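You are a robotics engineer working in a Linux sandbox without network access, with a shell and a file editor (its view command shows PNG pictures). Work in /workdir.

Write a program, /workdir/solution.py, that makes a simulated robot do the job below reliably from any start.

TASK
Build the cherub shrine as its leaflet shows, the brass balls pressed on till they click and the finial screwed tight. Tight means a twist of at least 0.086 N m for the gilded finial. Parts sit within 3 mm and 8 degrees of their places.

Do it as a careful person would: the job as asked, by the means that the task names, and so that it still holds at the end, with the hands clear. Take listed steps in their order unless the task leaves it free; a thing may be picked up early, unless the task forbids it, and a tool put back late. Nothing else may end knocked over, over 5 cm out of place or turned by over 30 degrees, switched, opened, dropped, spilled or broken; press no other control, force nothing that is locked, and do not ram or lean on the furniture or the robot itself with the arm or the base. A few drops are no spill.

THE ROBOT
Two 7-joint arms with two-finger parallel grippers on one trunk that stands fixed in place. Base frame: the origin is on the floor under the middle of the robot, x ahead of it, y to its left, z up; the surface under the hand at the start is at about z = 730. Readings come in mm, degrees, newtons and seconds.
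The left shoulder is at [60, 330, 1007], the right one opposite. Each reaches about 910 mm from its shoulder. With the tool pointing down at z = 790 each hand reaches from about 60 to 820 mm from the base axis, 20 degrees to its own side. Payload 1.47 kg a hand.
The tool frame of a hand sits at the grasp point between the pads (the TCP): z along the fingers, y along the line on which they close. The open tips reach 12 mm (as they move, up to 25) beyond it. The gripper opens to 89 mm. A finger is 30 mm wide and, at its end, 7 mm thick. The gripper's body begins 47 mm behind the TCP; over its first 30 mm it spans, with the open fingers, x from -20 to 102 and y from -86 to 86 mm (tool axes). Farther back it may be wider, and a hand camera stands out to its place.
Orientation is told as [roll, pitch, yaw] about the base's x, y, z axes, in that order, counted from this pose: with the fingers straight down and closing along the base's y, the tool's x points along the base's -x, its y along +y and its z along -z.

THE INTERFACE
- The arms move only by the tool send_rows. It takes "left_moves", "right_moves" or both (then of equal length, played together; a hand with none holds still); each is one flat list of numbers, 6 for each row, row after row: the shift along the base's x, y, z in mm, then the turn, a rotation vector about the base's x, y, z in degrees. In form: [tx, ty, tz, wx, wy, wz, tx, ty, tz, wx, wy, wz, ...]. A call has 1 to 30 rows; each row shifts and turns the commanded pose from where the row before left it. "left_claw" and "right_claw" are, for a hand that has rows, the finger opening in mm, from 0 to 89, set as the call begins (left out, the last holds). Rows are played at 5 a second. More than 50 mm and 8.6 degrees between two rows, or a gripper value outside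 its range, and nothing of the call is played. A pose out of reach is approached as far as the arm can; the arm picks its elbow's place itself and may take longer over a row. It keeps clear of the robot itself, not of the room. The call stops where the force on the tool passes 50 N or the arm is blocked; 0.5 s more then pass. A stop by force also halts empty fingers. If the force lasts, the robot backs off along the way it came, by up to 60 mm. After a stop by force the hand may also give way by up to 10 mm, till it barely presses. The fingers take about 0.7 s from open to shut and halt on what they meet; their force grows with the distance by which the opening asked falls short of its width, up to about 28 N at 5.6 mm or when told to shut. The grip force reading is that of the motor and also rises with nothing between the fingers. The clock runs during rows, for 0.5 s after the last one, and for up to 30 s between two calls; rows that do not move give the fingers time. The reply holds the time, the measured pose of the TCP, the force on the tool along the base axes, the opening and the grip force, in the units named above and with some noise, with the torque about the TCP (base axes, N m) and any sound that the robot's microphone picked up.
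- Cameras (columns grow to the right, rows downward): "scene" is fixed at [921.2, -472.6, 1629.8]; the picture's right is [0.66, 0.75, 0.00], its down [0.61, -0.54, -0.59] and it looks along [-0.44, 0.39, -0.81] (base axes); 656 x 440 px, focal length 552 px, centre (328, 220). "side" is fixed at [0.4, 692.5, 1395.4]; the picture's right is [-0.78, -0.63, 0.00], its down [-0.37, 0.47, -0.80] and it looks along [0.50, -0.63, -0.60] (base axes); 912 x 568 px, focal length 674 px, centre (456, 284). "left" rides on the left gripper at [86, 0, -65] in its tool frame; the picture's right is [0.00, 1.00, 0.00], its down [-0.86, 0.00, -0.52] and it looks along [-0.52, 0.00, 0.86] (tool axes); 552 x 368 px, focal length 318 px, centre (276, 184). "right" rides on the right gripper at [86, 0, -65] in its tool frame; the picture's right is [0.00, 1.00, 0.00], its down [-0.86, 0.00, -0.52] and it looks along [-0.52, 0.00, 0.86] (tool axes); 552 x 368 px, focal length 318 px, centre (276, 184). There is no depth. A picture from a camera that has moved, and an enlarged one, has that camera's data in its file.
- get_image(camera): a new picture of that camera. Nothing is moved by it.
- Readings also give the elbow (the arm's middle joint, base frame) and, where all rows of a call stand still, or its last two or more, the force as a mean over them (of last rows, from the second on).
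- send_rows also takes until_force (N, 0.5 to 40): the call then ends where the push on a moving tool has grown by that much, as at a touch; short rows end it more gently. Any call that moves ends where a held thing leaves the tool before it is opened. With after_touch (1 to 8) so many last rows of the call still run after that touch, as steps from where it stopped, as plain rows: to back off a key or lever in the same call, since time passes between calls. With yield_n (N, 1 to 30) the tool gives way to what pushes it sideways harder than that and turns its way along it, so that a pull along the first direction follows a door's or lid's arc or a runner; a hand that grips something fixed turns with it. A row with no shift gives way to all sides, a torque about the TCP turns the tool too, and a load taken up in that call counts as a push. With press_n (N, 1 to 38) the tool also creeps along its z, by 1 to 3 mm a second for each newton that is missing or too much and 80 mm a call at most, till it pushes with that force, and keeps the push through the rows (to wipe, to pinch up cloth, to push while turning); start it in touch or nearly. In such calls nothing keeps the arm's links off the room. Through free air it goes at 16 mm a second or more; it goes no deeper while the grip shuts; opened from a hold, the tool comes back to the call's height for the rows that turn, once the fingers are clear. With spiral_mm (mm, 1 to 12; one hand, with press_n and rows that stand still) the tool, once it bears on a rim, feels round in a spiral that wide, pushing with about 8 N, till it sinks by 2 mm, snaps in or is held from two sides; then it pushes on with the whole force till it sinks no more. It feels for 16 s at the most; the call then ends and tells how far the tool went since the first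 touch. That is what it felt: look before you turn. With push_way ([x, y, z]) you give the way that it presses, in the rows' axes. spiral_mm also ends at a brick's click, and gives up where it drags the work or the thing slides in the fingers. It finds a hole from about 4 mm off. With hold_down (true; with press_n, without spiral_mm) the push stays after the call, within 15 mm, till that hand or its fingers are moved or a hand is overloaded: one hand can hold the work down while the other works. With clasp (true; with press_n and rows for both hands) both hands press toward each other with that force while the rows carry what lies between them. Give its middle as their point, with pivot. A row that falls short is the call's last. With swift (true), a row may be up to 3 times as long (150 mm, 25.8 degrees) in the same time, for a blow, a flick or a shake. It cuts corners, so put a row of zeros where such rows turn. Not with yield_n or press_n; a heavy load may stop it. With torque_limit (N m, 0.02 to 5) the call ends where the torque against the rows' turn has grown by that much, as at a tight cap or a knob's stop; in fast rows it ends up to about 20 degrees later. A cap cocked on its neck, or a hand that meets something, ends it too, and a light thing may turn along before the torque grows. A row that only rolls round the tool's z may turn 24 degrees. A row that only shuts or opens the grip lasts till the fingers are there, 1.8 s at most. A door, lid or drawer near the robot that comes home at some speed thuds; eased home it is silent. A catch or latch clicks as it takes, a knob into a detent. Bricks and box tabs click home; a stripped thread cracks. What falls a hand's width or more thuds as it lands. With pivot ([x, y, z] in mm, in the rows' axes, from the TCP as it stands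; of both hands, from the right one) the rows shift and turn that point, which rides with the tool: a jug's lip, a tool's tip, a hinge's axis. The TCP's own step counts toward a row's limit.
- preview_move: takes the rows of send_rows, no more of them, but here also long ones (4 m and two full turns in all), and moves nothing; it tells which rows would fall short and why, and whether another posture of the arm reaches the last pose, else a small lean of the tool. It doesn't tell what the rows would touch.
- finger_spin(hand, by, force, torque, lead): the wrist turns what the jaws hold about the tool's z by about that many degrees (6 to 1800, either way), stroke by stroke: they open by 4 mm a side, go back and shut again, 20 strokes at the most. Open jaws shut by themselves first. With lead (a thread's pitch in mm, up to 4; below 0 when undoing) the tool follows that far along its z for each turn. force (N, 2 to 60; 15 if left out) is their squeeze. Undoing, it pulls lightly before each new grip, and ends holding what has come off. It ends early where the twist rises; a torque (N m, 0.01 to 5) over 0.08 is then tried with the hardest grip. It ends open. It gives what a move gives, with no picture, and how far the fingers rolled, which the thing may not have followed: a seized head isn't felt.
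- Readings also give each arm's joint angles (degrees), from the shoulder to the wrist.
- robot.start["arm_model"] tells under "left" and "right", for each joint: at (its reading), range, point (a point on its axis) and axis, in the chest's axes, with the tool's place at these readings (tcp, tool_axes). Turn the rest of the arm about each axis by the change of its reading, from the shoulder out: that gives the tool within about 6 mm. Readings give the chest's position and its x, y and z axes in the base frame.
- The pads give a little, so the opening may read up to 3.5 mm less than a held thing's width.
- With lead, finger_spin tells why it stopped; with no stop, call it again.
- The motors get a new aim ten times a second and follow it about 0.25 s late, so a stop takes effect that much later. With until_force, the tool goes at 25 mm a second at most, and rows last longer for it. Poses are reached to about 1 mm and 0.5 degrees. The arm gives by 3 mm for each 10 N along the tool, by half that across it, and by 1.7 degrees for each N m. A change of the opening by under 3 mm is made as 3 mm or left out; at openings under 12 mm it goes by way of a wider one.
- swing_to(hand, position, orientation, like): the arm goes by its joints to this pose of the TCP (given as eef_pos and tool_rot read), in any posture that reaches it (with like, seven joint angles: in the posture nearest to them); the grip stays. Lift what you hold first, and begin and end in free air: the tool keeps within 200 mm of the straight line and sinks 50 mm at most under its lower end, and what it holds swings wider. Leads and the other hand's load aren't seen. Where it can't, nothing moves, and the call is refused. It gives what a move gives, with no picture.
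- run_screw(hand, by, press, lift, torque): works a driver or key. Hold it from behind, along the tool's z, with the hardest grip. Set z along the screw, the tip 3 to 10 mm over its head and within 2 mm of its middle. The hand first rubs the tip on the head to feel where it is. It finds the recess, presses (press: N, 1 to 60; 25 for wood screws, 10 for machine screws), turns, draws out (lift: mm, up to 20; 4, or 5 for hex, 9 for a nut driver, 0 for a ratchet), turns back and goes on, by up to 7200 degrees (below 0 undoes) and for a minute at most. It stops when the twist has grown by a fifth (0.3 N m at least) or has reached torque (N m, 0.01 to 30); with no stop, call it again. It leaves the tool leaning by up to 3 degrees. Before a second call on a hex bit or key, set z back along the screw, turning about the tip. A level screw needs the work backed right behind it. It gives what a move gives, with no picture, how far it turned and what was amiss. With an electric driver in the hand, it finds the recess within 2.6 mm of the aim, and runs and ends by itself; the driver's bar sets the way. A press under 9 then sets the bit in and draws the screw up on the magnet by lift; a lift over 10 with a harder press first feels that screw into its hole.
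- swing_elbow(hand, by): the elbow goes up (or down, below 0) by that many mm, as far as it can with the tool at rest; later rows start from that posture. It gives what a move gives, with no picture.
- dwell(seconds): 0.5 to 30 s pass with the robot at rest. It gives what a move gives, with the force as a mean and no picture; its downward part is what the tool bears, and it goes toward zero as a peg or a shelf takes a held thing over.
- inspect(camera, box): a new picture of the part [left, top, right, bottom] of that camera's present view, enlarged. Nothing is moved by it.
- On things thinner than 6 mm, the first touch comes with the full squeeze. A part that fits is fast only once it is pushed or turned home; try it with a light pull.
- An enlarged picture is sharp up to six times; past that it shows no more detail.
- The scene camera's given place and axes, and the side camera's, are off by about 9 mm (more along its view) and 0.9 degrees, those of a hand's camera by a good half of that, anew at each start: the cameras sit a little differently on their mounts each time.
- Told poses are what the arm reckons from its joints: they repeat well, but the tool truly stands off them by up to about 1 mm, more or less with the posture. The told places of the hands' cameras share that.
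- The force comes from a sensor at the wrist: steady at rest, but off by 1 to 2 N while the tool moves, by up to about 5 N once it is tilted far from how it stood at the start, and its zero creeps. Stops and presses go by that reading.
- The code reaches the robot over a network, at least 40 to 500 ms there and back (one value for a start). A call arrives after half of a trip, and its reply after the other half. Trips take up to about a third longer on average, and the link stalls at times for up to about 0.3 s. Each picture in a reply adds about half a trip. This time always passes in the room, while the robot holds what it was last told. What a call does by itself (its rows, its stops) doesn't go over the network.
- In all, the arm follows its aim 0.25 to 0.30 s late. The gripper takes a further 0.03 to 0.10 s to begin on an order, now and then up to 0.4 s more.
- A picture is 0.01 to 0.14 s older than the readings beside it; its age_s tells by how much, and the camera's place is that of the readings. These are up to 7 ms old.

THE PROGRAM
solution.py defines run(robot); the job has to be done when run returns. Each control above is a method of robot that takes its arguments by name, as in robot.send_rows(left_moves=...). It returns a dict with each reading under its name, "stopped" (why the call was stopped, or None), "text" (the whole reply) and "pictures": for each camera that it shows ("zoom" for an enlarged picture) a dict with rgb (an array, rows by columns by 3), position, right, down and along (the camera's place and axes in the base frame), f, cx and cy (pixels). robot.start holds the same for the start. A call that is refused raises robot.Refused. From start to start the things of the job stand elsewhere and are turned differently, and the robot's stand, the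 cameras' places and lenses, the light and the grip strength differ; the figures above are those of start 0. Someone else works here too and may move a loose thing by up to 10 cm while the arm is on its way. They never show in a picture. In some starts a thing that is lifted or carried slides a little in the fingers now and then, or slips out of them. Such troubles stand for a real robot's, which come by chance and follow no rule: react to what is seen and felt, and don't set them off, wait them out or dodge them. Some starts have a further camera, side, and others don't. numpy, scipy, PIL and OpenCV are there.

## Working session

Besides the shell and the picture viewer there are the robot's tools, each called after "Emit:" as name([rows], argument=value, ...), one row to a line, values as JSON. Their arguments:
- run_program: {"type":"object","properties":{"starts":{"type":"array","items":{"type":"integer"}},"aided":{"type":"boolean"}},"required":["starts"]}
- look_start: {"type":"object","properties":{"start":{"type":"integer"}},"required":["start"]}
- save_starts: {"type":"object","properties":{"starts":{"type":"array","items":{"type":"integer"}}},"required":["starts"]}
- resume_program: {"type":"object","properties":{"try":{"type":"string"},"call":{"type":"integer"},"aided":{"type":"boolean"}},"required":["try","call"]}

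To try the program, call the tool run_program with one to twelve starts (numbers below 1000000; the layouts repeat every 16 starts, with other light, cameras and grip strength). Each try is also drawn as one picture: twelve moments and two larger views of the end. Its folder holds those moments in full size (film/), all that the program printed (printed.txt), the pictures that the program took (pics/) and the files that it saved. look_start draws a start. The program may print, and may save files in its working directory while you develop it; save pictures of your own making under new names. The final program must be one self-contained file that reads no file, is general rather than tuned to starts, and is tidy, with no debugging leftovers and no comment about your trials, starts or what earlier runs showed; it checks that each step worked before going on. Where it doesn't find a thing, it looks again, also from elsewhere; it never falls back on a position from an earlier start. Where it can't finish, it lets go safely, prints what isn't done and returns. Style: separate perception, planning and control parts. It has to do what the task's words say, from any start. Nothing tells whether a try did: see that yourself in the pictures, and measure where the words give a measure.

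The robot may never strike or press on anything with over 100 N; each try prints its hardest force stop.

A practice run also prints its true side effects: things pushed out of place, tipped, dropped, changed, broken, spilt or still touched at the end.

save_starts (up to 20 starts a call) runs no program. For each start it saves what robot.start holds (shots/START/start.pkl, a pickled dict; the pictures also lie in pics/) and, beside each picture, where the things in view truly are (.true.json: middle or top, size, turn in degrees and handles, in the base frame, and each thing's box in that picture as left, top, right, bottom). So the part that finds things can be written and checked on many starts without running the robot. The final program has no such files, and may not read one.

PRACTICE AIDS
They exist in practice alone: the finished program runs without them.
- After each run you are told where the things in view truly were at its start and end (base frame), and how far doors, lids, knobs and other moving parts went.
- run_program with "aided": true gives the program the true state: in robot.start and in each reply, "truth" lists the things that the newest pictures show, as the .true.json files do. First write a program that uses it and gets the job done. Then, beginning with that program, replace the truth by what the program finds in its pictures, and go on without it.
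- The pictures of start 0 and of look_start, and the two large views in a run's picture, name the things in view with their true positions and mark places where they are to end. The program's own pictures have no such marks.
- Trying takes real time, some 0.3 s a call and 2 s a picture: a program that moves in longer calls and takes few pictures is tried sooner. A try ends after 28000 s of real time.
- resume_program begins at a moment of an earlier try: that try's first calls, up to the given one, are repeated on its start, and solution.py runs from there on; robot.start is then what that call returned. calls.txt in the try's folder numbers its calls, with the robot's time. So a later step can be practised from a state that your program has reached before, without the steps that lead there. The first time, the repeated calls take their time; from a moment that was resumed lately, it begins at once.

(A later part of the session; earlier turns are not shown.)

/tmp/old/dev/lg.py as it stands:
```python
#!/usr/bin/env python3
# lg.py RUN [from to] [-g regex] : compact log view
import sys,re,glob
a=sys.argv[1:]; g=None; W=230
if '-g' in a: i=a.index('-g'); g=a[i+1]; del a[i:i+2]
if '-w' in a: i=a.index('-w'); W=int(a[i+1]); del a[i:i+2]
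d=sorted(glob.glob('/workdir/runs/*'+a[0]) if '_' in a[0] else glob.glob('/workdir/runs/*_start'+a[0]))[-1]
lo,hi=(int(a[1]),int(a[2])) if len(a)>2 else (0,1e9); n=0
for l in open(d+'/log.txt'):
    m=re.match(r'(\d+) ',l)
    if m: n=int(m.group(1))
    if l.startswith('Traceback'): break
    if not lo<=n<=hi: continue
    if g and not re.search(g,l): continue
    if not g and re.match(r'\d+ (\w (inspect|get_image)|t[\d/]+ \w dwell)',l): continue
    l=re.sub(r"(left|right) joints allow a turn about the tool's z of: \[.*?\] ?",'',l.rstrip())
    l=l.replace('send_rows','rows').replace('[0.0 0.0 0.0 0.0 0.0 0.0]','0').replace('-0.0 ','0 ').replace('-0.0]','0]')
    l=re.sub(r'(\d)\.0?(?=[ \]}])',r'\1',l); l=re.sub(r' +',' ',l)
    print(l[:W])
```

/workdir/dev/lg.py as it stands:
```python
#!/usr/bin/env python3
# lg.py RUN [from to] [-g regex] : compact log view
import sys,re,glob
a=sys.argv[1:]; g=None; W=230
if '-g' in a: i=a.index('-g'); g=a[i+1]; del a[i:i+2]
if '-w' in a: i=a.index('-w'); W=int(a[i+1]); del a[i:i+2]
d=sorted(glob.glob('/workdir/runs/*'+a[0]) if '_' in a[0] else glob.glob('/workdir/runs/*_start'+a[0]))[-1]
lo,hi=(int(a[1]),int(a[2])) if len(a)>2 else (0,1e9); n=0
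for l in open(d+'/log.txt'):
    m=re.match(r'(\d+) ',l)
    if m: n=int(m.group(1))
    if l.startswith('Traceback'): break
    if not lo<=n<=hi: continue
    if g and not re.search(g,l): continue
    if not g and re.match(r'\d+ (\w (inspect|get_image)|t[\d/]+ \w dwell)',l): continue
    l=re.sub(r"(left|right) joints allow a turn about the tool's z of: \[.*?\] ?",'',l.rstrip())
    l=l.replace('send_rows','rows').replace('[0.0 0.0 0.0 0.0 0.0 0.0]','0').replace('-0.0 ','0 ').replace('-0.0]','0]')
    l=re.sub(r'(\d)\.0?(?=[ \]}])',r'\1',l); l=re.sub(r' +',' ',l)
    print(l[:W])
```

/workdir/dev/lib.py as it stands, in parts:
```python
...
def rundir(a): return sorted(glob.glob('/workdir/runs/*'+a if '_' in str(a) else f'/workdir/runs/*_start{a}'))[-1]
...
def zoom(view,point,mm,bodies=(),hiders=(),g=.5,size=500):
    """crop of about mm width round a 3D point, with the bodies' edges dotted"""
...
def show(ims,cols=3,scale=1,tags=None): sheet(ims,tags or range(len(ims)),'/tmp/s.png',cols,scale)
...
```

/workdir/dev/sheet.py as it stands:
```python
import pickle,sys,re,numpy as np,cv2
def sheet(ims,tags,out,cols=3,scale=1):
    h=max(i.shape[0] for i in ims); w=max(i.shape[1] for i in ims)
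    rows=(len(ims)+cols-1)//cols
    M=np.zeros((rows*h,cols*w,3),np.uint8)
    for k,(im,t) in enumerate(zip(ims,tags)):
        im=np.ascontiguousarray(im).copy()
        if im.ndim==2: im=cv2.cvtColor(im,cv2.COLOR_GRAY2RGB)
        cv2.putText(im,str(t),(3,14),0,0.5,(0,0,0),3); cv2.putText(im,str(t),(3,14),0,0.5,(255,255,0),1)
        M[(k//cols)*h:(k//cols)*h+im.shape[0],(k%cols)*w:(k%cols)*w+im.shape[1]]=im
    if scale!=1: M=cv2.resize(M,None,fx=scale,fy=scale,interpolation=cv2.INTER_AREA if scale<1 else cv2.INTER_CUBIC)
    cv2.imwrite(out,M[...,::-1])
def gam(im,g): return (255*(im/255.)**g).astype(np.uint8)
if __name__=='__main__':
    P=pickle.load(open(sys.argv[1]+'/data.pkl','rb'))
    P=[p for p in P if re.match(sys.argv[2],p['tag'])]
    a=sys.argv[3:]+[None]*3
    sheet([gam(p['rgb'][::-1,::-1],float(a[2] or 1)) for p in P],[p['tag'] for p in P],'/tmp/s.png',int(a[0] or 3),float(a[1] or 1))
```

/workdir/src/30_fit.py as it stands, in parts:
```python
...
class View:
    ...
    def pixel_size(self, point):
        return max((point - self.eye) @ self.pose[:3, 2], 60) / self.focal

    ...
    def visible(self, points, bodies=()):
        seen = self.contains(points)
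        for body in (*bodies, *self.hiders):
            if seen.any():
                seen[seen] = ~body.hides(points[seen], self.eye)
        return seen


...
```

Emit:
run_program(starts=[16,17,18,20,21,22,24,25], aided=true)

```text
start 16: the program ran to its end; ended at 2136 s after 1309 calls; force stops 0; side effects: none; picture: runs/054_start16/film.png
truly, at the start (base frame, mm): black plinth middle [530.0, -47.0, 777.0], turned -27.0 degrees; turned leg middle [350.0, -2.0, 757.0], turned -106.0 degrees; turned leg middle [401.0, 126.0, 757.0], turned 95.0 degrees; turned leg middle [485.0, 315.0, 757.0], turned 76.0 degrees; turned leg middle [287.0, 326.0, 740.0], turned 85.0 degrees; black deck middle [458.0, 214.0, 757.0], turned 164.0 degrees; gilded timer case middle [636.0, 278.0, 816.0], turned -100.0 degrees; cherub panel middle [608.0, -349.0, 807.0], turned -91.0 degrees; resin wing middle [603.0, -221.0, 775.0], turned -91.0 degrees; candle cup middle [565.0, -245.0, 753.0], turned 52.0 degrees; little candle middle [345.0, -230.0, 766.0], turned 93.0 degrees; resin wing middle [533.0, -220.0, 775.0], turned -91.0 degrees; candle cup middle [378.0, -85.0, 753.0], turned -155.0 degrees; little candle middle [519.0, -403.0, 766.0], turned 27.0 degrees; halo cog middle [618.0, 161.0, 748.0], turned 108.0 degrees; oval medallion middle [531.0, -338.0, 764.0], turned -91.0 degrees
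truly, at the end (base frame, mm): black plinth middle [523.0, 11.0, 777.0], turned -27.0 degrees; turned leg middle [456.0, 33.0, 777.0], turned -151.0 degrees; turned leg middle [608.0, 24.0, 777.0], turned -160.0 degrees; turned leg middle [483.0, 87.0, 777.0], turned 122.0 degrees; turned leg middle [582.0, -30.0, 777.0], turned 153.0 degrees; black deck middle [532.0, 28.0, 807.0], turned -27.0 degrees; gilded timer case middle [536.0, 35.0, 870.0], turned -26.0 degrees; cherub panel middle [520.0, 2.0, 861.0], turned -27.0 degrees; resin wing middle [616.0, 1.0, 913.0], turned -26.0 degrees; candle cup middle [443.0, -2.0, 773.0], turned -154.0 degrees; little candle middle [443.0, -3.0, 797.0], turned 107.0 degrees; resin wing middle [534.0, -106.0, 745.0], turned -100.0 degrees; candle cup middle [561.0, -62.0, 773.0], turned -170.0 degrees; little candle middle [561.0, -62.0, 797.0], turned -77.0 degrees; halo cog middle [536.0, 35.0, 927.0], turned -32.0 degrees; oval medallion middle [500.0, -36.0, 775.0], turned -27.0 degrees
108 Step 1: the shrine isn't where it was.
250 INJECT 5 deck [501. 145. 857.]
254 Step 5: the deck slipped out of the fingers.
383 INJECT 8 ball [ 468. -176.  832.]
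387 Step 8: the ball slipped out of the fingers.
445 INJECT 9 ball [ 445. -317.  856.]
449 Step 9: the ball slipped out of the fingers.
571 INJECT 10 timer case [619. 245. 915.]
575 Step 10: the timer case slipped out of the fingers.
656 INJECT 11 cherub panel [ 584. -315.  967.]
660 Step 11: the cherub panel slipped out of the fingers.
738 INJECT 12 wing [ 531. -195.  868.]
742 Step 12: the wing slipped out of the fingers.
803 INJECT 13 wing [ 539. -163.  920.]
807 Step 13: the wing slipped out of the fingers.
830 Step 13: there was no way to bring the wing to its seat.
851 Step 13: there was no way to bring the wing to its seat.
872 Step 13: there was no way to bring the wing to its seat.
893 Step 13: there was no way to bring the wing to its seat.
914 Step 13: there was no way to bring the wing to its seat.
935 Step 13: there was no way to bring the wing to its seat.
956 Step 13: there was no way to bring the wing to its seat.
956 SKIP 13
967 INJECT 14 cog [570. 132. 928.]
971 Step 14: the cog slipped out of the fingers.
1026 INJECT 15 finial [ 499. -116.  953.]
1030 Step 15: the finial slipped out of the fingers.
1094 INJECT 16 cup [ 476. -160.  826.]
1098 Step 16: the cup slipped out of the fingers.
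1202 INJECT 19 candle [ 560. -365.  852.]
1206 Step 19: the candle slipped out of the fingers.
1259 INJECT 20 medallion [ 535. -288.  894.]
1263 Step 20: the medallion slipped out of the fingers.
1309 []
calls 1309 robot s 2135.5 real 3447 cpu 312

start 17: the program ran to its end; ended at 2650 s after 1445 calls; force stops 0; side effects: none; picture: runs/054_start17/film.png
truly, at the start (base frame, mm): black plinth middle [525.0, 50.0, 777.0], turned -90.0 degrees; turned leg middle [539.0, 387.0, 757.0], turned -4.0 degrees; turned leg middle [440.0, 404.0, 757.0], turned -154.0 degrees; turned leg middle [372.0, 104.0, 757.0], turned -66.0 degrees; turned leg middle [573.0, 212.0, 757.0], turned -30.0 degrees; black deck middle [446.0, 289.0, 757.0], turned 10.0 degrees; gilded timer case middle [634.0, 394.0, 816.0], turned 62.0 degrees; cherub panel middle [617.0, -250.0, 807.0], turned -90.0 degrees; resin wing middle [610.0, -122.0, 775.0], turned -90.0 degrees; candle cup middle [611.0, -346.0, 742.0], turned 98.0 degrees; little candle middle [346.0, -170.0, 766.0], turned -178.0 degrees; resin wing middle [540.0, -122.0, 775.0], turned -90.0 degrees; candle cup middle [391.0, -1.0, 753.0], turned 172.0 degrees; little candle middle [466.0, -137.0, 766.0], turned 149.0 degrees; halo cog middle [632.0, 161.0, 748.0], turned 159.0 degrees; oval medallion middle [540.0, -240.0, 764.0], turned -90.0 degrees
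truly, at the end (base frame, mm): black plinth middle [528.0, 49.0, 777.0], turned -89.0 degrees; turned leg middle [519.0, -21.0, 777.0], turned -124.0 degrees; turned leg middle [579.0, -21.0, 777.0], turned 146.0 degrees; turned leg middle [577.0, 119.0, 777.0], turned -155.0 degrees; turned leg middle [517.0, 119.0, 777.0], turned -104.0 degrees; black deck middle [548.0, 49.0, 807.0], turned -89.0 degrees; gilded timer case middle [556.0, 50.0, 870.0], turned -88.0 degrees; cherub panel middle [519.0, 49.0, 861.0], turned -89.0 degrees; resin wing middle [563.0, -36.0, 913.0], turned -88.0 degrees; candle cup middle [481.0, -18.0, 773.0], turned 37.0 degrees; little candle middle [481.0, -18.0, 797.0], turned 64.0 degrees; resin wing middle [589.0, -198.0, 745.0], turned 131.0 degrees; candle cup middle [479.0, 114.0, 773.0], turned 46.0 degrees; little candle middle [479.0, 114.0, 797.0], turned 97.0 degrees; halo cog middle [555.0, 50.0, 927.0], turned 101.0 degrees; oval medallion middle [476.0, 48.0, 775.0], turned -89.0 degrees
135 Step 4: the fingers missed the leg.
195 INJECT 5 deck [511. 227. 845.]
199 Step 5: the deck slipped out of the fingers.
295 INJECT 7 ball [377. -43. 830.]
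299 Step 7: the ball slipped out of the fingers.
405 INJECT 10 timer case [652. 345. 923.]
409 Step 10: the timer case slipped out of the fingers.
532 INJECT 11 cherub panel [ 599. -226.  969.]
536 Step 11: the cherub panel slipped out of the fingers.
626 INJECT 12 wing [524. -40. 970.]
630 Step 12: the wing slipped out of the fingers.
816 INJECT 13 wing [ 594. -199.  928.]
820 Step 13: the wing slipped out of the fingers.
854 Step 13: the fingers missed the wing.
886 Step 13: the right hand was held up.
917 Step 13: the right hand was held up.
948 Step 13: the right hand was held up.
980 Step 13: the right hand was held up.
1005 Step 13: there was no way to bring the wing to its seat.
1034 Step 13: the right hand was held up.
1034 SKIP 13
1046 INJECT 14 cog [685.  88. 913.]
1050 Step 14: the cog slipped out of the fingers.
1168 INJECT 16 cup [417.  38. 849.]
1172 Step 16: the cup slipped out of the fingers.
1252 INJECT 18 candle [ 468. -122.  882.]
1256 Step 18: the candle slipped out of the fingers.
1337 INJECT 20 medallion [ 511. -209.  830.]
1341 Step 20: the medallion slipped out of the fingers.
1445 []
calls 1445 robot s 2649.6 real 3678 cpu 287

start 18: the program ran to its end; ended at 2443 s after 1331 calls; force stops 0; side effects: none; picture: runs/054_start18/film.png
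truly, at the start (base frame, mm): black plinth middle [475.0, -100.0, 777.0], turned -90.0 degrees; turned leg middle [342.0, -36.0, 757.0], turned -154.0 degrees; turned leg middle [429.0, 247.0, 757.0], turned -162.0 degrees; turned leg middle [289.0, -44.0, 757.0], turned 175.0 degrees; turned leg middle [309.0, 305.0, 740.0], turned -7.0 degrees; black deck middle [324.0, 97.0, 757.0], turned 175.0 degrees; gilded timer case middle [599.0, 206.0, 816.0], turned 100.0 degrees; cherub panel middle [567.0, -400.0, 807.0], turned -90.0 degrees; resin wing middle [560.0, -272.0, 775.0], turned -90.0 degrees; candle cup middle [448.0, -504.0, 742.0], turned 99.0 degrees; little candle middle [333.0, -378.0, 766.0], turned -18.0 degrees; resin wing middle [490.0, -272.0, 775.0], turned -90.0 degrees; candle cup middle [629.0, -446.0, 742.0], turned 32.0 degrees; little candle middle [341.0, -101.0, 766.0], turned 8.0 degrees; halo cog middle [354.0, 244.0, 748.0], turned 175.0 degrees; oval medallion middle [490.0, -390.0, 764.0], turned -90.0 degrees
truly, at the end (base frame, mm): black plinth middle [474.0, -99.0, 777.0], turned -90.0 degrees; turned leg middle [465.0, -169.0, 777.0], turned -86.0 degrees; turned leg middle [523.0, -29.0, 777.0], turned -144.0 degrees; turned leg middle [525.0, -169.0, 777.0], turned 129.0 degrees; turned leg middle [463.0, -29.0, 777.0], turned 25.0 degrees; black deck middle [494.0, -99.0, 807.0], turned -89.0 degrees; gilded timer case middle [502.0, -100.0, 870.0], turned -88.0 degrees; cherub panel middle [465.0, -100.0, 861.0], turned -89.0 degrees; resin wing middle [510.0, -186.0, 913.0], turned -88.0 degrees; candle cup middle [426.0, -34.0, 773.0], turned 25.0 degrees; little candle middle [426.0, -34.0, 797.0], turned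 -106.0 degrees; resin wing middle [503.0, -13.0, 913.0], turned 92.0 degrees; candle cup middle [426.0, -166.0, 773.0], turned -126.0 degrees; little candle middle [426.0, -166.0, 797.0], turned 124.0 degrees; halo cog middle [502.0, -100.0, 927.0], turned 149.0 degrees; oval medallion middle [422.0, -100.0, 775.0], turned -90.0 degrees
118 Step 3: the leg slipped out of the fingers.
176 INJECT 4 leg [506. 108. 835.]
180 Step 4: the leg slipped out of the fingers.
299 Step 4: there was no way to bring the leg to its seat.
336 Step 4: there was no way to bring the leg to its seat.
409 INJECT 5 deck [323.  85. 814.]
413 Step 5: the deck slipped out of the fingers.
443 Step 5: the fingers missed the deck.
532 INJECT 7 ball [ 426. -183.  874.]
536 Step 7: the ball slipped out of the fingers.
688 INJECT 11 cherub panel [ 566. -374.  967.]
692 Step 11: the cherub panel slipped out of the fingers.
782 INJECT 12 wing [ 487. -250.  858.]
786 Step 12: the wing slipped out of the fingers.
851 INJECT 13 wing [ 500. -296.  912.]
855 Step 13: the wing slipped out of the fingers.
918 INJECT 14 cog [393. 181. 893.]
922 Step 14: the cog slipped out of the fingers.
980 INJECT 15 finial [477. 137. 820.]
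984 Step 15: the finial slipped out of the fingers.
1105 INJECT 18 candle [399. -59. 851.]
1109 Step 18: the candle slipped out of the fingers.
1207 INJECT 20 medallion [ 470. -353.  829.]
1211 Step 20: the medallion slipped out of the fingers.
1242 Step 20: the fingers missed the medallion.
1331 []
calls 1331 robot s 2442.8 real 3493 cpu 320

start 20: the program ran to its end; ended at 4651 s after 3114 calls; force stops 0; side effects: none; picture: runs/054_start20/film.png
truly, at the start (base frame, mm): black plinth middle [620.0, -19.0, 777.0], turned -169.0 degrees; turned leg middle [656.0, 394.0, 741.0], turned 3.0 degrees; turned leg middle [443.0, 237.0, 740.0], turned 90.0 degrees; turned leg middle [601.0, 159.0, 757.0], turned -171.0 degrees; turned leg middle [477.0, 282.0, 757.0], turned 1.0 degrees; black deck middle [591.0, 299.0, 757.0], turned -8.0 degrees; gilded timer case middle [738.0, 199.0, 816.0], turned -1.0 degrees; cherub panel middle [767.0, -300.0, 807.0], turned -90.0 degrees; resin wing middle [760.0, -172.0, 775.0], turned -90.0 degrees; candle cup middle [798.0, -175.0, 753.0], turned -127.0 degrees; little candle middle [630.0, -206.0, 766.0], turned -23.0 degrees; resin wing middle [690.0, -172.0, 775.0], turned -90.0 degrees; candle cup middle [549.0, -411.0, 742.0], turned 100.0 degrees; little candle middle [510.0, -195.0, 766.0], turned 80.0 degrees; halo cog middle [790.0, 90.0, 748.0], turned 83.0 degrees; oval medallion middle [690.0, -290.0, 764.0], turned -90.0 degrees
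truly, at the end (base frame, mm): black plinth middle [621.0, -18.0, 777.0], turned -169.0 degrees; turned leg middle [688.0, 6.0, 777.0], turned -168.0 degrees; turned leg middle [551.0, -22.0, 777.0], turned -138.0 degrees; turned leg middle [700.0, -53.0, 777.0], turned -65.0 degrees; turned leg middle [563.0, -81.0, 777.0], turned -180.0 degrees; black deck middle [625.0, -38.0, 807.0], turned -168.0 degrees; gilded timer case middle [627.0, -46.0, 870.0], turned -167.0 degrees; cherub panel middle [590.0, -231.0, 750.0], turned -52.0 degrees; resin wing middle [712.0, -31.0, 913.0], turned 13.0 degrees; candle cup middle [547.0, 16.0, 773.0], turned 116.0 degrees; little candle middle [615.0, -180.0, 749.0], turned 41.0 degrees; resin wing middle [544.0, -70.0, 913.0], turned -167.0 degrees; candle cup middle [677.0, 42.0, 773.0], turned 11.0 degrees; little candle middle [677.0, 43.0, 797.0], turned 26.0 degrees; halo cog middle [627.0, -46.0, 927.0], turned 24.0 degrees; oval medallion middle [611.0, 33.0, 775.0], turned -169.0 degrees
188 INJECT 5 deck [550. 224. 823.]
192 Step 5: the deck slipped out of the fingers.
396 INJECT 11 cherub panel [ 677. -208. 1041.]
400 Step 11: the cherub panel slipped out of the fingers.
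473 Step 11: there was no way to bring the cherub panel to its seat.
495 Step 11: there was no way to bring the cherub panel to its seat.
516 Step 11: there was no way to bring the cherub panel to its seat.
537 Step 11: there was no way to bring the cherub panel to its seat.
558 Step 11: there was no way to bring the cherub panel to its seat.
579 Step 11: there was no way to bring the cherub panel to its seat.
600 Step 11: there was no way to bring the cherub panel to its seat.
600 SKIP 11
609 INJECT 12 wing [ 716. -131.  932.]
613 Step 12: the wing slipped out of the fingers.
689 INJECT 13 wing [ 650. -158.  890.]
693 Step 13: the wing slipped out of the fingers.
768 Step 14: the cog slipped out of the fingers.
801 INJECT 14 cog [782.  83. 840.]
805 Step 14: the cog slipped out of the fingers.
1005 INJECT 18 candle [ 524. -179.  870.]
1009 Step 18: the candle slipped out of the fingers.
1140 Step 19: there was no way to bring the candle to its seat.
1454 Step 19: the candle isn't where it was.
1909 Step 19: no candle is to be seen.
2144 Step 19: there was no way to bring the candle to its seat.
2510 Step 19: there was no way to bring the candle to its seat.
2758 Step 19: the candle isn't where it was.
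3005 Step 19: the candle isn't where it was.
3065 Step 19: the candle isn't where it was.
3065 SKIP 19
3114 []
calls 3114 robot s 4651.1 real 5595 cpu 843

start 21: the program ran to its end; ended at 3839 s after 2258 calls; force stops 0; side effects: none; picture: runs/054_start21/film.png
truly, at the start (base frame, mm): black plinth middle [606.0, 28.0, 777.0], turned -10.0 degrees; turned leg middle [703.0, 243.0, 757.0], turned -168.0 degrees; turned leg middle [696.0, 197.0, 757.0], turned -44.0 degrees; turned leg middle [450.0, 99.0, 757.0], turned 73.0 degrees; turned leg middle [397.0, 408.0, 757.0], turned 30.0 degrees; black deck middle [513.0, 308.0, 757.0], turned -15.0 degrees; gilded timer case middle [591.0, 540.0, 755.0], turned -174.0 degrees; cherub panel middle [667.0, -250.0, 807.0], turned -90.0 degrees; resin wing middle [660.0, -122.0, 775.0], turned -90.0 degrees; candle cup middle [418.0, -37.0, 753.0], turned 135.0 degrees; little candle middle [558.0, -82.0, 766.0], turned 56.0 degrees; resin wing middle [590.0, -122.0, 775.0], turned -90.0 degrees; candle cup middle [426.0, 35.0, 753.0], turned -63.0 degrees; little candle middle [602.0, -293.0, 766.0], turned 7.0 degrees; halo cog middle [377.0, 177.0, 748.0], turned 85.0 degrees; oval medallion middle [590.0, -240.0, 764.0], turned -90.0 degrees
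truly, at the end (base frame, mm): black plinth middle [605.0, 27.0, 777.0], turned -10.0 degrees; turned leg middle [545.0, 88.0, 777.0], turned 58.0 degrees; turned leg middle [535.0, 29.0, 777.0], turned -29.0 degrees; turned leg middle [683.0, 65.0, 777.0], turned -175.0 degrees; turned leg middle [673.0, 5.0, 777.0], turned -91.0 degrees; black deck middle [608.0, 47.0, 807.0], turned -9.0 degrees; gilded timer case middle [609.0, 55.0, 870.0], turned -9.0 degrees; cherub panel middle [604.0, 18.0, 861.0], turned -9.0 degrees; resin wing middle [695.0, 48.0, 913.0], turned -9.0 degrees; candle cup middle [532.0, -8.0, 773.0], turned 76.0 degrees; little candle middle [558.0, -43.0, 749.0], turned -99.0 degrees; resin wing middle [524.0, 71.0, 913.0], turned 171.0 degrees; candle cup middle [662.0, -32.0, 773.0], turned 155.0 degrees; little candle middle [532.0, -8.0, 797.0], turned -8.0 degrees; halo cog middle [609.0, 55.0, 927.0], turned 46.0 degrees; oval medallion middle [597.0, -24.0, 775.0], turned -9.0 degrees
107 INJECT 2 leg [480. 125. 832.]
111 Step 2: the leg slipped out of the fingers.
214 INJECT 5 deck [581. 253. 833.]
218 Step 5: the deck slipped out of the fingers.
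313 Step 5: the deck isn't in its seat.
877 Step 5: no deck is to be seen.
1240 Step 9: the ball slipped out of the fingers.
1299 INJECT 10 timer case [586. 532. 890.]
1303 Step 10: the timer case slipped out of the fingers.
1459 INJECT 11 cherub panel [ 634. -218.  984.]
1463 Step 11: the cherub panel slipped out of the fingers.
1544 INJECT 12 wing [586. -85. 880.]
1548 Step 12: the wing slipped out of the fingers.
1658 INJECT 13 wing [ 534. -108.  869.]
1662 Step 13: the wing slipped out of the fingers.
1771 INJECT 14 cog [385. 172. 889.]
1775 Step 14: the cog slipped out of the fingers.
1876 INJECT 16 cup [393. -23. 832.]
1880 Step 16: the cup slipped out of the fingers.
1975 Step 19: there was no way to bring the candle to its seat.
2004 Step 19: the fingers missed the candle.
2034 Step 19: the fingers missed the candle.
2065 Step 19: the fingers missed the candle.
2105 Step 19: the fingers missed the candle.
2136 Step 19: the fingers missed the candle.
2219 Step 19: there was no way to bring the candle to its seat.
2231 Step 19: there was no way to bring the candle to its seat.
2231 SKIP 19
2258 []
calls 2258 robot s 3838.4 real 5078 cpu 671

start 22: the program ran to its end; ended at 2027 s after 1166 calls; force stops 0; side effects: none; picture: runs/054_start22/film.png
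truly, at the start (base frame, mm): black plinth middle [525.0, -48.0, 777.0], turned -91.0 degrees; turned leg middle [333.0, 286.0, 757.0], turned 115.0 degrees; turned leg middle [558.0, 356.0, 740.0], turned 177.0 degrees; turned leg middle [347.0, 239.0, 757.0], turned 64.0 degrees; turned leg middle [374.0, -33.0, 757.0], turned 125.0 degrees; black deck middle [483.0, 178.0, 757.0], turned -91.0 degrees; gilded timer case middle [592.0, 182.0, 816.0], turned -107.0 degrees; cherub panel middle [613.0, -349.0, 807.0], turned -91.0 degrees; resin wing middle [608.0, -221.0, 775.0], turned -91.0 degrees; candle cup middle [411.0, -294.0, 753.0], turned -134.0 degrees; little candle middle [626.0, -98.0, 766.0], turned 28.0 degrees; resin wing middle [538.0, -220.0, 775.0], turned -91.0 degrees; candle cup middle [410.0, -219.0, 753.0], turned -13.0 degrees; little candle middle [574.0, -167.0, 766.0], turned 63.0 degrees; halo cog middle [476.0, 315.0, 748.0], turned -142.0 degrees; oval medallion middle [536.0, -338.0, 764.0], turned -91.0 degrees
truly, at the end (base frame, mm): black plinth middle [523.0, -49.0, 777.0], turned -91.0 degrees; turned leg middle [574.0, 20.0, 777.0], turned 115.0 degrees; turned leg middle [512.0, -119.0, 777.0], turned 56.0 degrees; turned leg middle [572.0, -120.0, 777.0], turned -41.0 degrees; turned leg middle [515.0, 20.0, 777.0], turned 34.0 degrees; black deck middle [543.0, -49.0, 807.0], turned -91.0 degrees; gilded timer case middle [551.0, -49.0, 870.0], turned -90.0 degrees; cherub panel middle [514.0, -49.0, 861.0], turned -91.0 degrees; resin wing middle [555.0, -135.0, 913.0], turned -90.0 degrees; candle cup middle [474.0, -114.0, 773.0], turned -94.0 degrees; little candle middle [473.0, -114.0, 797.0], turned -33.0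 degrees; resin wing middle [555.0, 38.0, 913.0], turned 90.0 degrees; candle cup middle [477.0, 17.0, 773.0], turned 17.0 degrees; little candle middle [477.0, 18.0, 797.0], turned 18.0 degrees; halo cog middle [552.0, -49.0, 927.0], turned 120.0 degrees; oval medallion middle [471.0, -48.0, 775.0], turned -91.0 degrees
167 INJECT 5 deck [472. 180. 930.]
171 Step 5: the deck slipped out of the fingers.
291 INJECT 8 ball [370. -72. 821.]
295 Step 8: the ball slipped out of the fingers.
352 INJECT 9 ball [ 463. -371.  819.]
356 Step 9: the ball slipped out of the fingers.
413 INJECT 10 timer case [651.  83. 934.]
417 Step 10: the timer case slipped out of the fingers.
499 INJECT 11 cherub panel [ 530. -268. 1013.]
503 Step 11: the cherub panel slipped out of the fingers.
565 INJECT 12 wing [ 506. -159.  984.]
569 Step 12: the wing slipped out of the fingers.
637 INJECT 13 wing [ 471. -244.  876.]
641 Step 13: the wing slipped out of the fingers.
723 INJECT 14 cog [508. 251. 890.]
727 Step 14: the cog slipped out of the fingers.
831 INJECT 16 cup [ 426. -217.  829.]
835 Step 16: the cup slipped out of the fingers.
917 INJECT 18 candle [646. -14. 953.]
921 Step 18: the candle slipped out of the fingers.
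980 INJECT 19 candle [691.  45. 838.]
984 Step 19: the candle slipped out of the fingers.
1015 Step 19: the left hand was held up.
1088 INJECT 20 medallion [ 498. -271.  834.]
1092 Step 20: the medallion slipped out of the fingers.
1166 []
calls 1166 robot s 2026.6 real 3098 cpu 259

start 24: the program ran to its end; ended at 2305 s after 1117 calls; force stops 0; side effects: none; picture: runs/054_start24/film.png
truly, at the start (base frame, mm): black plinth middle [472.0, 100.0, 777.0], turned -89.0 degrees; turned leg middle [313.0, 464.0, 757.0], turned 88.0 degrees; turned leg middle [368.0, 146.0, 757.0], turned -175.0 degrees; turned leg middle [274.0, 177.0, 757.0], turned 131.0 degrees; turned leg middle [281.0, 108.0, 757.0], turned 108.0 degrees; black deck middle [424.0, 324.0, 757.0], turned -89.0 degrees; gilded timer case middle [556.0, 434.0, 816.0], turned 31.0 degrees; cherub panel middle [567.0, -199.0, 807.0], turned -89.0 degrees; resin wing middle [559.0, -71.0, 775.0], turned -89.0 degrees; candle cup middle [337.0, -301.0, 741.0], turned 178.0 degrees; little candle middle [301.0, -35.0, 766.0], turned 171.0 degrees; resin wing middle [489.0, -72.0, 775.0], turned -89.0 degrees; candle cup middle [357.0, -92.0, 753.0], turned -6.0 degrees; little candle middle [333.0, -198.0, 766.0], turned 20.0 degrees; halo cog middle [508.0, 236.0, 748.0], turned -166.0 degrees; oval medallion middle [490.0, -190.0, 764.0], turned -89.0 degrees
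truly, at the end (base frame, mm): black plinth middle [471.0, 100.0, 777.0], turned -89.0 degrees; turned leg middle [463.0, 30.0, 777.0], turned 176.0 degrees; turned leg middle [460.0, 170.0, 777.0], turned -39.0 degrees; turned leg middle [523.0, 31.0, 777.0], turned 131.0 degrees; turned leg middle [520.0, 171.0, 777.0], turned 49.0 degrees; black deck middle [491.0, 101.0, 807.0], turned -88.0 degrees; gilded timer case middle [499.0, 101.0, 870.0], turned -88.0 degrees; cherub panel middle [462.0, 99.0, 861.0], turned -88.0 degrees; resin wing middle [508.0, 15.0, 913.0], turned -88.0 degrees; candle cup middle [425.0, 34.0, 773.0], turned 170.0 degrees; little candle middle [422.0, 166.0, 797.0], turned 67.0 degrees; resin wing middle [499.0, 187.0, 913.0], turned 92.0 degrees; candle cup middle [422.0, 166.0, 773.0], turned -6.0 degrees; little candle middle [425.0, 34.0, 797.0], turned -70.0 degrees; halo cog middle [499.0, 100.0, 927.0], turned -96.0 degrees; oval medallion middle [419.0, 99.0, 775.0], turned -89.0 degrees
159 INJECT 4 leg [369. 427. 832.]
163 Step 4: the leg slipped out of the fingers.
218 Step 5: the deck slipped out of the fingers.
405 INJECT 11 cherub panel [ 546. -180.  984.]
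409 Step 11: the cherub panel slipped out of the fingers.
488 INJECT 12 wing [482. -14. 915.]
492 Step 12: the wing slipped out of the fingers.
558 INJECT 13 wing [561. -75. 863.]
562 Step 13: the wing slipped out of the fingers.
664 INJECT 14 cog [541. 265. 834.]
668 Step 14: the cog slipped out of the fingers.
730 INJECT 15 finial [372. 327. 866.]
734 Step 15: the finial slipped out of the fingers.
818 Step 17: the left hand was held up.
852 INJECT 17 cup [ 336. -299.  808.]
856 Step 17: the cup slipped out of the fingers.
976 INJECT 20 medallion [ 461. -159.  828.]
980 Step 20: the medallion slipped out of the fingers.
1019 Step 20: the medallion slipped out of the fingers.
1117 []
calls 1117 robot s 2305.0 real 3376 cpu 231

start 25: the program ran to its end; ended at 3093 s after 1753 calls; force stops 0; side effects: none; picture: runs/054_start25/film.png
truly, at the start (base frame, mm): black plinth middle [475.0, 100.0, 777.0], turned -90.0 degrees; turned leg middle [287.0, 330.0, 757.0], turned 112.0 degrees; turned leg middle [588.0, 251.0, 757.0], turned 100.0 degrees; turned leg middle [374.0, 138.0, 757.0], turned 167.0 degrees; turned leg middle [303.0, 282.0, 757.0], turned -13.0 degrees; black deck middle [430.0, 325.0, 757.0], turned -90.0 degrees; gilded timer case middle [592.0, 445.0, 816.0], turned 135.0 degrees; cherub panel middle [567.0, -200.0, 807.0], turned -90.0 degrees; resin wing middle [560.0, -72.0, 775.0], turned -90.0 degrees; candle cup middle [302.0, -75.0, 753.0], turned -76.0 degrees; little candle middle [586.0, -27.0, 766.0], turned -40.0 degrees; resin wing middle [490.0, -72.0, 775.0], turned -90.0 degrees; candle cup middle [331.0, -208.0, 753.0], turned -112.0 degrees; little candle middle [540.0, -291.0, 754.0], turned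 121.0 degrees; halo cog middle [532.0, 322.0, 748.0], turned 119.0 degrees; oval medallion middle [490.0, -190.0, 764.0], turned -90.0 degrees
truly, at the end (base frame, mm): black plinth middle [475.0, 101.0, 777.0], turned -90.0 degrees; turned leg middle [465.0, 31.0, 777.0], turned 128.0 degrees; turned leg middle [525.0, 31.0, 777.0], turned 70.0 degrees; turned leg middle [465.0, 171.0, 777.0], turned 31.0 degrees; turned leg middle [525.0, 171.0, 777.0], turned -163.0 degrees; black deck middle [495.0, 101.0, 807.0], turned -90.0 degrees; gilded timer case middle [503.0, 102.0, 870.0], turned -89.0 degrees; cherub panel middle [466.0, 101.0, 861.0], turned -89.0 degrees; resin wing middle [505.0, 188.0, 913.0], turned 91.0 degrees; candle cup middle [427.0, 167.0, 773.0], turned 104.0 degrees; little candle middle [428.0, 35.0, 797.0], turned -89.0 degrees; resin wing middle [509.0, 16.0, 913.0], turned -89.0 degrees; candle cup middle [427.0, 35.0, 773.0], turned -6.0 degrees; little candle middle [428.0, 167.0, 797.0], turned 121.0 degrees; halo cog middle [503.0, 102.0, 927.0], turned 12.0 degrees; oval medallion middle [443.0, -202.0, 751.0], turned -4.0 degrees
162 INJECT 5 deck [443. 328. 818.]
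166 Step 5: the deck slipped out of the fingers.
329 INJECT 10 timer case [600. 422. 909.]
333 Step 10: the timer case slipped out of the fingers.
399 INJECT 11 cherub panel [ 557. -187.  965.]
403 Step 11: the cherub panel slipped out of the fingers.
488 INJECT 12 wing [480.  -7. 924.]
492 Step 12: the wing slipped out of the fingers.
573 INJECT 13 wing [576. -51. 883.]
577 Step 13: the wing slipped out of the fingers.
650 INJECT 14 cog [528. 323. 903.]
654 Step 14: the cog slipped out of the fingers.
838 INJECT 18 candle [ 526. -198.  864.]
842 Step 18: the candle slipped out of the fingers.
888 Step 19: there was no way to bring the candle to its seat.
926 Step 19: there was no way to bring the candle to its seat.
987 Step 20: there was no way to bring the medallion to its seat.
1245 INJECT 20 medallion [ 464. -166.  826.]
1249 Step 20: the medallion slipped out of the fingers.
1268 Step 20: the medallion isn't where it was.
1286 Step 20: the medallion isn't where it was.
1442 Step 20: there was no way to bring the medallion to its seat.
1515 Step 20: the fingers missed the medallion.
1735 Step 20: the medallion isn't where it was.
1752 Step 20: the medallion isn't where it was.
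1752 SKIP 20
1753 []
calls 1753 robot s 3093.2 real 4271 cpu 678
```

```bash
cd /workdir/dev; python3 lg.py 054_start16 805 852 -w 200 -g 'MOVE|>>|CK|STOCK|TRUE'; echo; python3 lg.py 054_start17 818 920 -w 230 -g 'MOVE|>>|CK|STOCK|TRUE|until_force|claw: 0|FIT'; ls ../runs/054_start16/pics | tail -3
```

```text
>> Step 13: the wing slipped out of the fingers.
CK 807 recover
 TRUE resin wing [ 534 -106 745] -100 90 8
CK 821 stock
STOCK 1.3s {} plinth [524, 10, 777] up1 s0.70; cup [379, -85, 754] up1 s0.63; cup [565, -244, 754] up1 s0.58; finial [443, -186, 759] up1 s0.42; wing [534, -106, 745] up0 s0.62
CK 830 fallen
>> fallen r20 wing [534, -107, 745] up0 s0.55
CK 830 do wing
>> Step 13: there was no way to bring the wing to its seat.
CK 830 recover
CK 842 stock
STOCK 1.4s {} plinth [524, 10, 777] up1 s0.70; cup [379, -85, 754] up1 s0.63; cup [565, -244, 754] up1 s0.58; finial [443, -186, 759] up1 s0.42; wing [534, -107, 745] up0 s0.62
CK 851 fallen
>> fallen r20 wing [535, -107, 745] up0 s0.55
CK 851 do wing
>> Step 13: there was no way to bring the wing to its seat.
CK 851 recover

818 t1365/1813 l rows {moves: 2x0 claw: 0} -> [586.7 -180.4 941.5] [0.1 15.6 122.4] F[-1.9 0.4 0.5] g0.0
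>> Step 13: the wing slipped out of the fingers.
CK 820 recover
 TRUE resin wing [ 575 -195 745] 143 90 8
CK 834 stock
 FIT 0834_235_is_gone_medallion sup 0.64 ext 1277 moved [-0.11 -0.35 0.2 -0 -0 0.12]
 FIT 0834_236_is_gone_candle sup 0.40 ext 202 moved [-0.35 -0.27 -0.03 -0 0 -0.65]
STOCK 1.2s {} medallion [540, -240, 764] up1 s0.71; candle [466, -137, 769] up1 s0.43; wing [575, -194, 745] up0 s0.60
CK 846 fallen
>> fallen r20 wing [575, -195, 745] up0 s0.55
 FIT 0846_237_fallen_wing sup 0.55 ext 0 moved [0 0 0 0 0 0]
CK 846 do wing
MOVE right wing [575, -195, 745] up0 s0.55 -> [ 575 -195 745] cost 17.5 w 40 lean 15 15.0
 FIT 0850_238_pick_wing sup 0.61 ext 274 moved [ 0.29 0.14 0.92 2.02 -1.1 0.1 ]
852 t1435/1881 r rows {until_force: 6 moves: 15x[0.3 -12.2 -48.9 -0.2 0.1 -0.1]} -> [581.2 -175.4 772.3] [-1.2 12.8 89.9] F[-0.2 -0.1 -0.4] g50.8
853 t1437/1885 r rows {until_force: 2 moves: 8x[-0.2 -1.1 -4.8 -0.2 0.1 -0.1]} -> [581 -175.4 768.5] [-1.3 13.2 89.8] F[-0.5 0 -0.1] g50.8 T[-0.02 -0.05 0.08] stopped in row 8 (right hand): TOUCH
854 t1439/1896 r rows {moves: 2x0 claw: 0} -> [582.1 -173.9 775] [-1.4 12.8 89.6] F[-0.5 -0.2 0.6] g0 T[0.02 -0.05 0.07] stopped in row 2 (right hand): the held thing left the tool
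>> Step 13: the fingers missed the wing.
CK 854 recover
 TRUE resin wing [ 589 -198 745] 131 90 9
 TRUE oval medallion [ 548 -241 764] -89 0 2
CK 869 stock
 FIT 0869_239_is_gone_medallion sup 0.42 ext 1307 moved [ 3.1 1.09 0.42 -0 0 -0.58]
 FIT 0869_240_is_gone_candle sup 0.17 ext 198 moved [ 0.53 1.87 0.21 -0 -0 0.27]
 FIT 0869_241_is_gone_cup sup 0.48 ext 667 moved [ 0.88 -0.21 -0.15 0 0 2.85]
STOCK 1.6s {} medallion [540, -240, 764] up1 s0.71; cup [611, -346, 742] up1 s0.65; wing [589, -198, 745] up0 s0.56; candle [473, -138, 768] up1 s0.36
CK 880 fallen
>> fallen r20 wing [590, -198, 746] up0 s0.55
 FIT 0880_242_fallen_wing sup 0.55 ext 0 moved [0 0 0 0 0 0]
CK 880 do wing
MOVE right wing [590, -198, 746] up0 s0.55 -> [ 430 0 1080] cost 467 w 14 lean 0 48.0
 FIT 0884_243_pick_wing sup 0.68 ext 284 moved [ 0.41 -0 0.21 -0.33 2.67 0.06]
886 t1498/1965 r rows {until_force: 6 moves: 14x[-2.2 -0.6 -49.4 0 -0.3 0.1]} -> [579.3 -242.3 775.5] [-1.7 -2 -138.6] F[0 -0.1 0.4] g24.8 T[0.05 -0.03 0.08] stopped in row 14 (right hand): TOUCH
>> Step 13: the right hand was held up.
CK 886 recover
CK 900 stock
 FIT 0900_244_is_gone_medallion sup 0.43 ext 1186 moved [ 3.67 -2.83 0.04 0 -0 1.56]
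 FIT 0900_245_is_gone_cup sup 0.44 ext 645 moved [ 0.7 -0.66 -0.06 -0 0 -2.18]
 FIT 0900_246_is_gone_candle sup 0.35 ext 171 moved [-0.25 -1.09 -0.08 -0 0 -0.22]
STOCK 1.5s {} medallion [540, -240, 764] up1 s0.71; cup [611, -346, 742] up1 s0.65; candle [473, -138, 768] up1 s0.36; wing [589, -198, 745] up0 s0.58
CK 911 fallen
>> fallen r20 wing [590, -198, 746] up0 s0.54
 FIT 0911_247_fallen_wing sup 0.54 ext 0 moved [0 0 0 0 0 0]
CK 911 do wing
MOVE right wing [590, -198, 746] up0 s0.54 -> [ 430 0 1080] cost 467.2 w 14 lean 0 48.0
 FIT 0915_248_pick_wing sup 0.53 ext 298 moved [-0.35 -0.52 -0.15 -0.58 -2.31 -0.01]
917 t1557/2035 r rows {until_force: 6 moves: 14x[2.2 -0.5 -50.2 -0.1 0 -0.1]} -> [577.6 -242.1 777.5] [-1.9 -1.4 41.5] F[-0.3 -0.1 0.2] g24.5 T[0.04 -0.02 0.07] stopped in row 14 (right hand): TOUCH
>> Step 13: the right hand was held up.
CK 917 recover
993_zoom.png
997_right.json
997_right.png
```

```bash
cd /workdir/dev; cat > /tmp/x.py <<'EOF'
from lib import *
ims=[];tags=[]
for run,n,P in (('054_start16',821,(534,-106,745)),('054_start17',834,(575,-195,745)),('054_start20',473,(590,-231,750)),('054_start21',1975,(558,-43,749)),('054_start25',1442,(443,-202,751)),('054_start25',987,(490,-190,764))):
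    fs=sorted(glob.glob(rundir(run)+'/ck/*_stock.pkl')); f=min([f for f in fs if int(os.path.basename(f)[:4])>=n] ,key=lambda f:int(os.path.basename(f)[:4]))
    s,views,c,r=ld(f)
    v=max(views,key=lambda v:v.visible(np.array([P],float)+[(0,0,8),(15,0,8),(-15,0,8),(0,15,8),(0,-15,8)],s.shrine).sum()/v.pixel_size(np.array(P,float))**.3)
    ims.append(zoom(v,P,260,g=.7)); tags.append(run[-7:]+' '+os.path.basename(f))
show(ims,3,1,tags)
EOF
python3 - < /tmp/x.py
```

```text
(no output)
```

View /tmp/s.png

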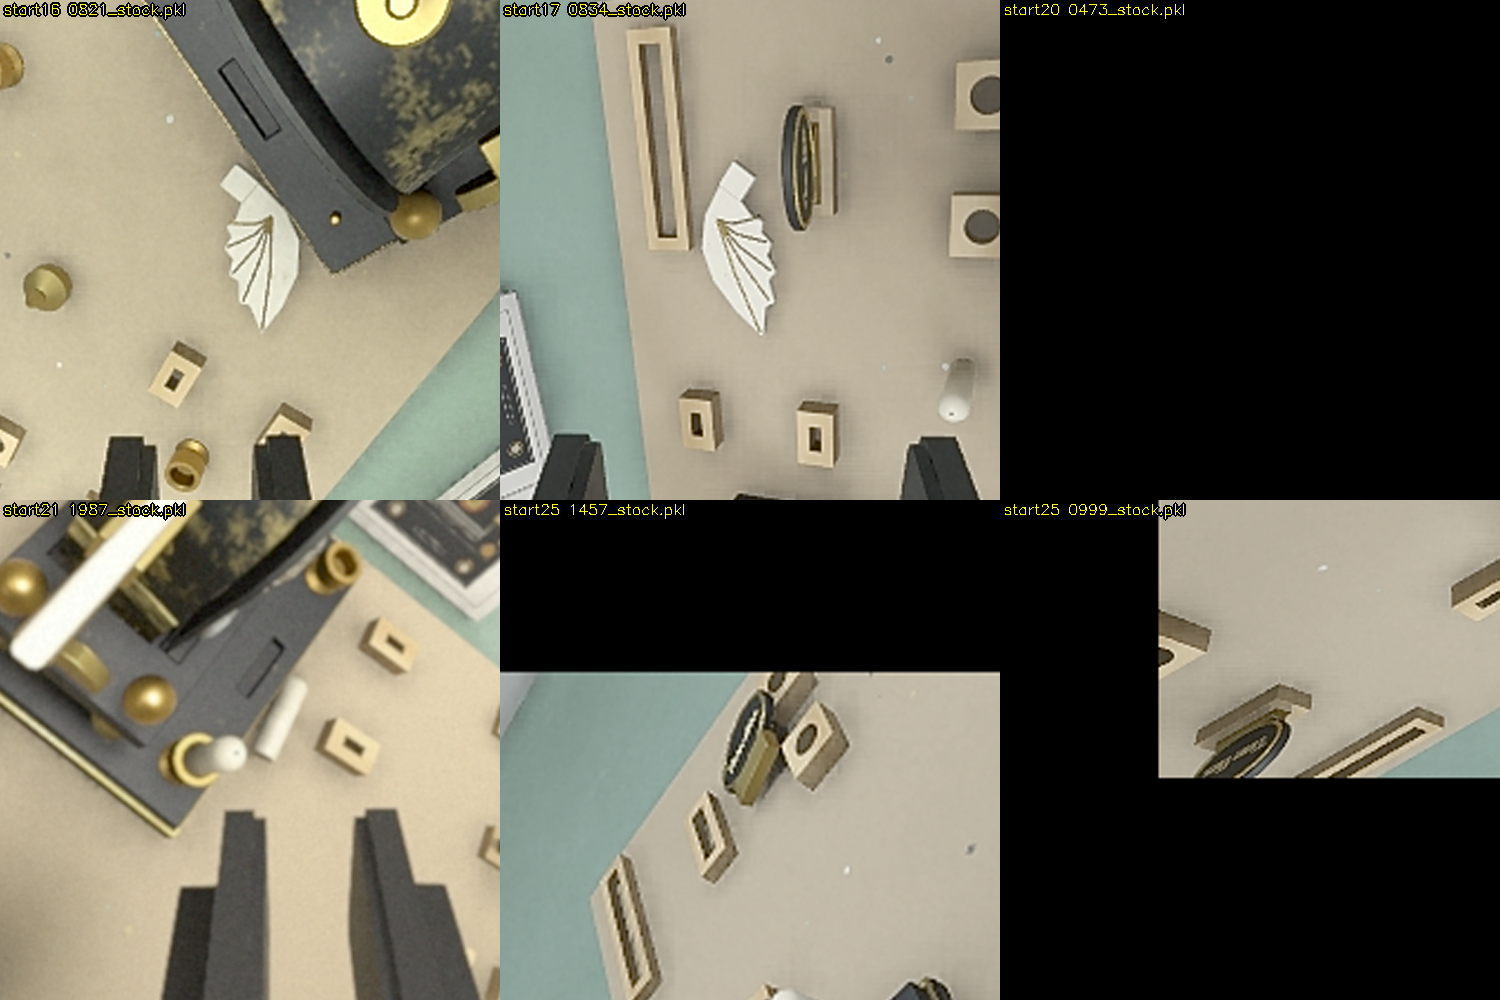

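```bash
cd /workdir/dev; python3 lg.py 054_start25 838 1300 -w 250 -g 'MOVE|>>|STOCK|TRUE' | cut -c1-330 | head -60
```

```text
>> INJECT 18 candle [ 526 -198 864]
>> Step 18: the candle slipped out of the fingers.
 TRUE little candle [ 527 -196 766] -179 0 4
STOCK 0.1s {'medallion': 1} candle [527, -196, 769] up1 s0.42
>> fallen r20 candle [527, -197, 768] up1 s0.73
MOVE right candle [527, -197, 769] up1 s0.72 -> [427 166 800] cost 2.7 w 14 lean 0 0.0
 TRUE little candle [427 167 839] 121 0 5
 TRUE little candle [427 167 818] 121 1 6
>> peck candle IN [-0.13 -0.34 -0.42 -0.16 -0.12 -0 ]
 TRUE little candle [428 167 797] 121 0 7
>> Step 19: there was no way to bring the candle to its seat.
STOCK 0.3s {'medallion': 1} candle [672, -18, 737] up0 s0.51
>> fallen r20 candle [673, -17, 737] up0 s0.77
MOVE left candle [673, -17, 738] up0 s0.84 -> [673 -17 738] cost 5.8 w 54 lean 0 0.0
>> Step 19: there was no way to bring the candle to its seat.
 TRUE little candle [320 -82 749] -2 90 8
STOCK 0.2s {'medallion': 1} candle [320, -80, 749] up0 s0.55
>> fallen r20 candle [320, -80, 749] up0 s0.84
MOVE left candle [320, -80, 749] up0 s0.84 -> [427 34 800] cost 28.1 w 14 lean 60 30.0
 TRUE little candle [427 34 841] -89 1 9
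 TRUE little candle [427 34 819] -89 0 10
>> peck candle IN [ 0 0.22 0.91 -0.34 0.21 0 ]
 TRUE little candle [428 35 797] -89 0 11
>> Step 20: there was no way to bring the medallion to its seat.
STOCK 9.4s {'medallion': -1} plinth [475, 101, 777] up1 s0.83
>> fallen r170 medallion [445, 103, 784] up-0.9 s0.34
>> fallen r20 medallion [450, 107, 805] up-0.9 s0.39
STOCK 7.4s {'medallion': -1} plinth [475, 101, 777] up1 s0.83
>> fallen r50 medallion [443, 99, 794] up-0.7 s0.23
>> fallen r20 medallion [444, 85, 784] up0.8 s0.26
STOCK 5.7s {'medallion': -1} plinth [475, 101, 777] up1 s0.83
>> fallen r50 medallion [445, 135, 786] up-1 s0.28
>> fallen r20 None
STOCK 2.6s {'medallion': -1}
>> fallen r50 medallion [468, 24, 856] up-0.3 s0.21
>> fallen r20 None
STOCK 3.7s {'medallion': -1}
>> fallen r50 medallion [434, 73, 806] up0.9 s0.21
>> fallen r20 medallion [433, 73, 817] up-0.8 s0.34
STOCK 5.5s {'medallion': -1}
>> fallen r50 medallion [488, 36, 862] up-0.1 s0.24
>> fallen r20 medallion [500, 58, 835] up1 s0.24
STOCK 3.9s {'medallion': -1}
>> fallen r50 medallion [480, 201, 756] up0.6 s0.55
>> fallen r20 None
STOCK 4.4s {'medallion': -1}
>> fallen r50 medallion [453, 79, 783] up0.8 s0.34
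>> fallen r20 medallion [451, 96, 790] up-0.7 s0.38
STOCK 17.3s {'medallion': 3} plinth [475, 101, 777] up1 s0.83; medallion [492, 193, 784] up1 s0.60; medallion [485, 12, 784] up1 s0.35; medallion [539, 119, 826] up1 s0.35; medallion [482, -189, 764] up1 s0.50
MOVE right medallion [482, -189, 764] up1 s0.50 -> [423 101 775] cost 8.7 w 56 lean 15 15.0
>> INJECT 20 medallion [ 464 -166 826]
>> Step 20: the medallion slipped out of the fingers.
 TRUE oval medallion [ 443 -202 751] -4 87 2
STOCK 0.0s {'medallion': 2}
MOVE left medallion [492, 193, 784] up1 s0.60 -> [405 339 763] cost 54.9 w 56 lean 45 45.0
>> Step 20: the medallion isn't where it was.
STOCK 0.1s {} plinth [475, 101, 777] up1 s0.83
MOVE right medallion [485, 12, 784] up1 s0.35 -> [ 320 -201 763] cost 56.7 w 56 lean 45 45.0
>> Step 20: the medallion isn't where it was.
STOCK 7.0s {} plinth [475, 101, 777] up1 s0.83; medallion [495, 28, 766] up0.1 s0.35
```

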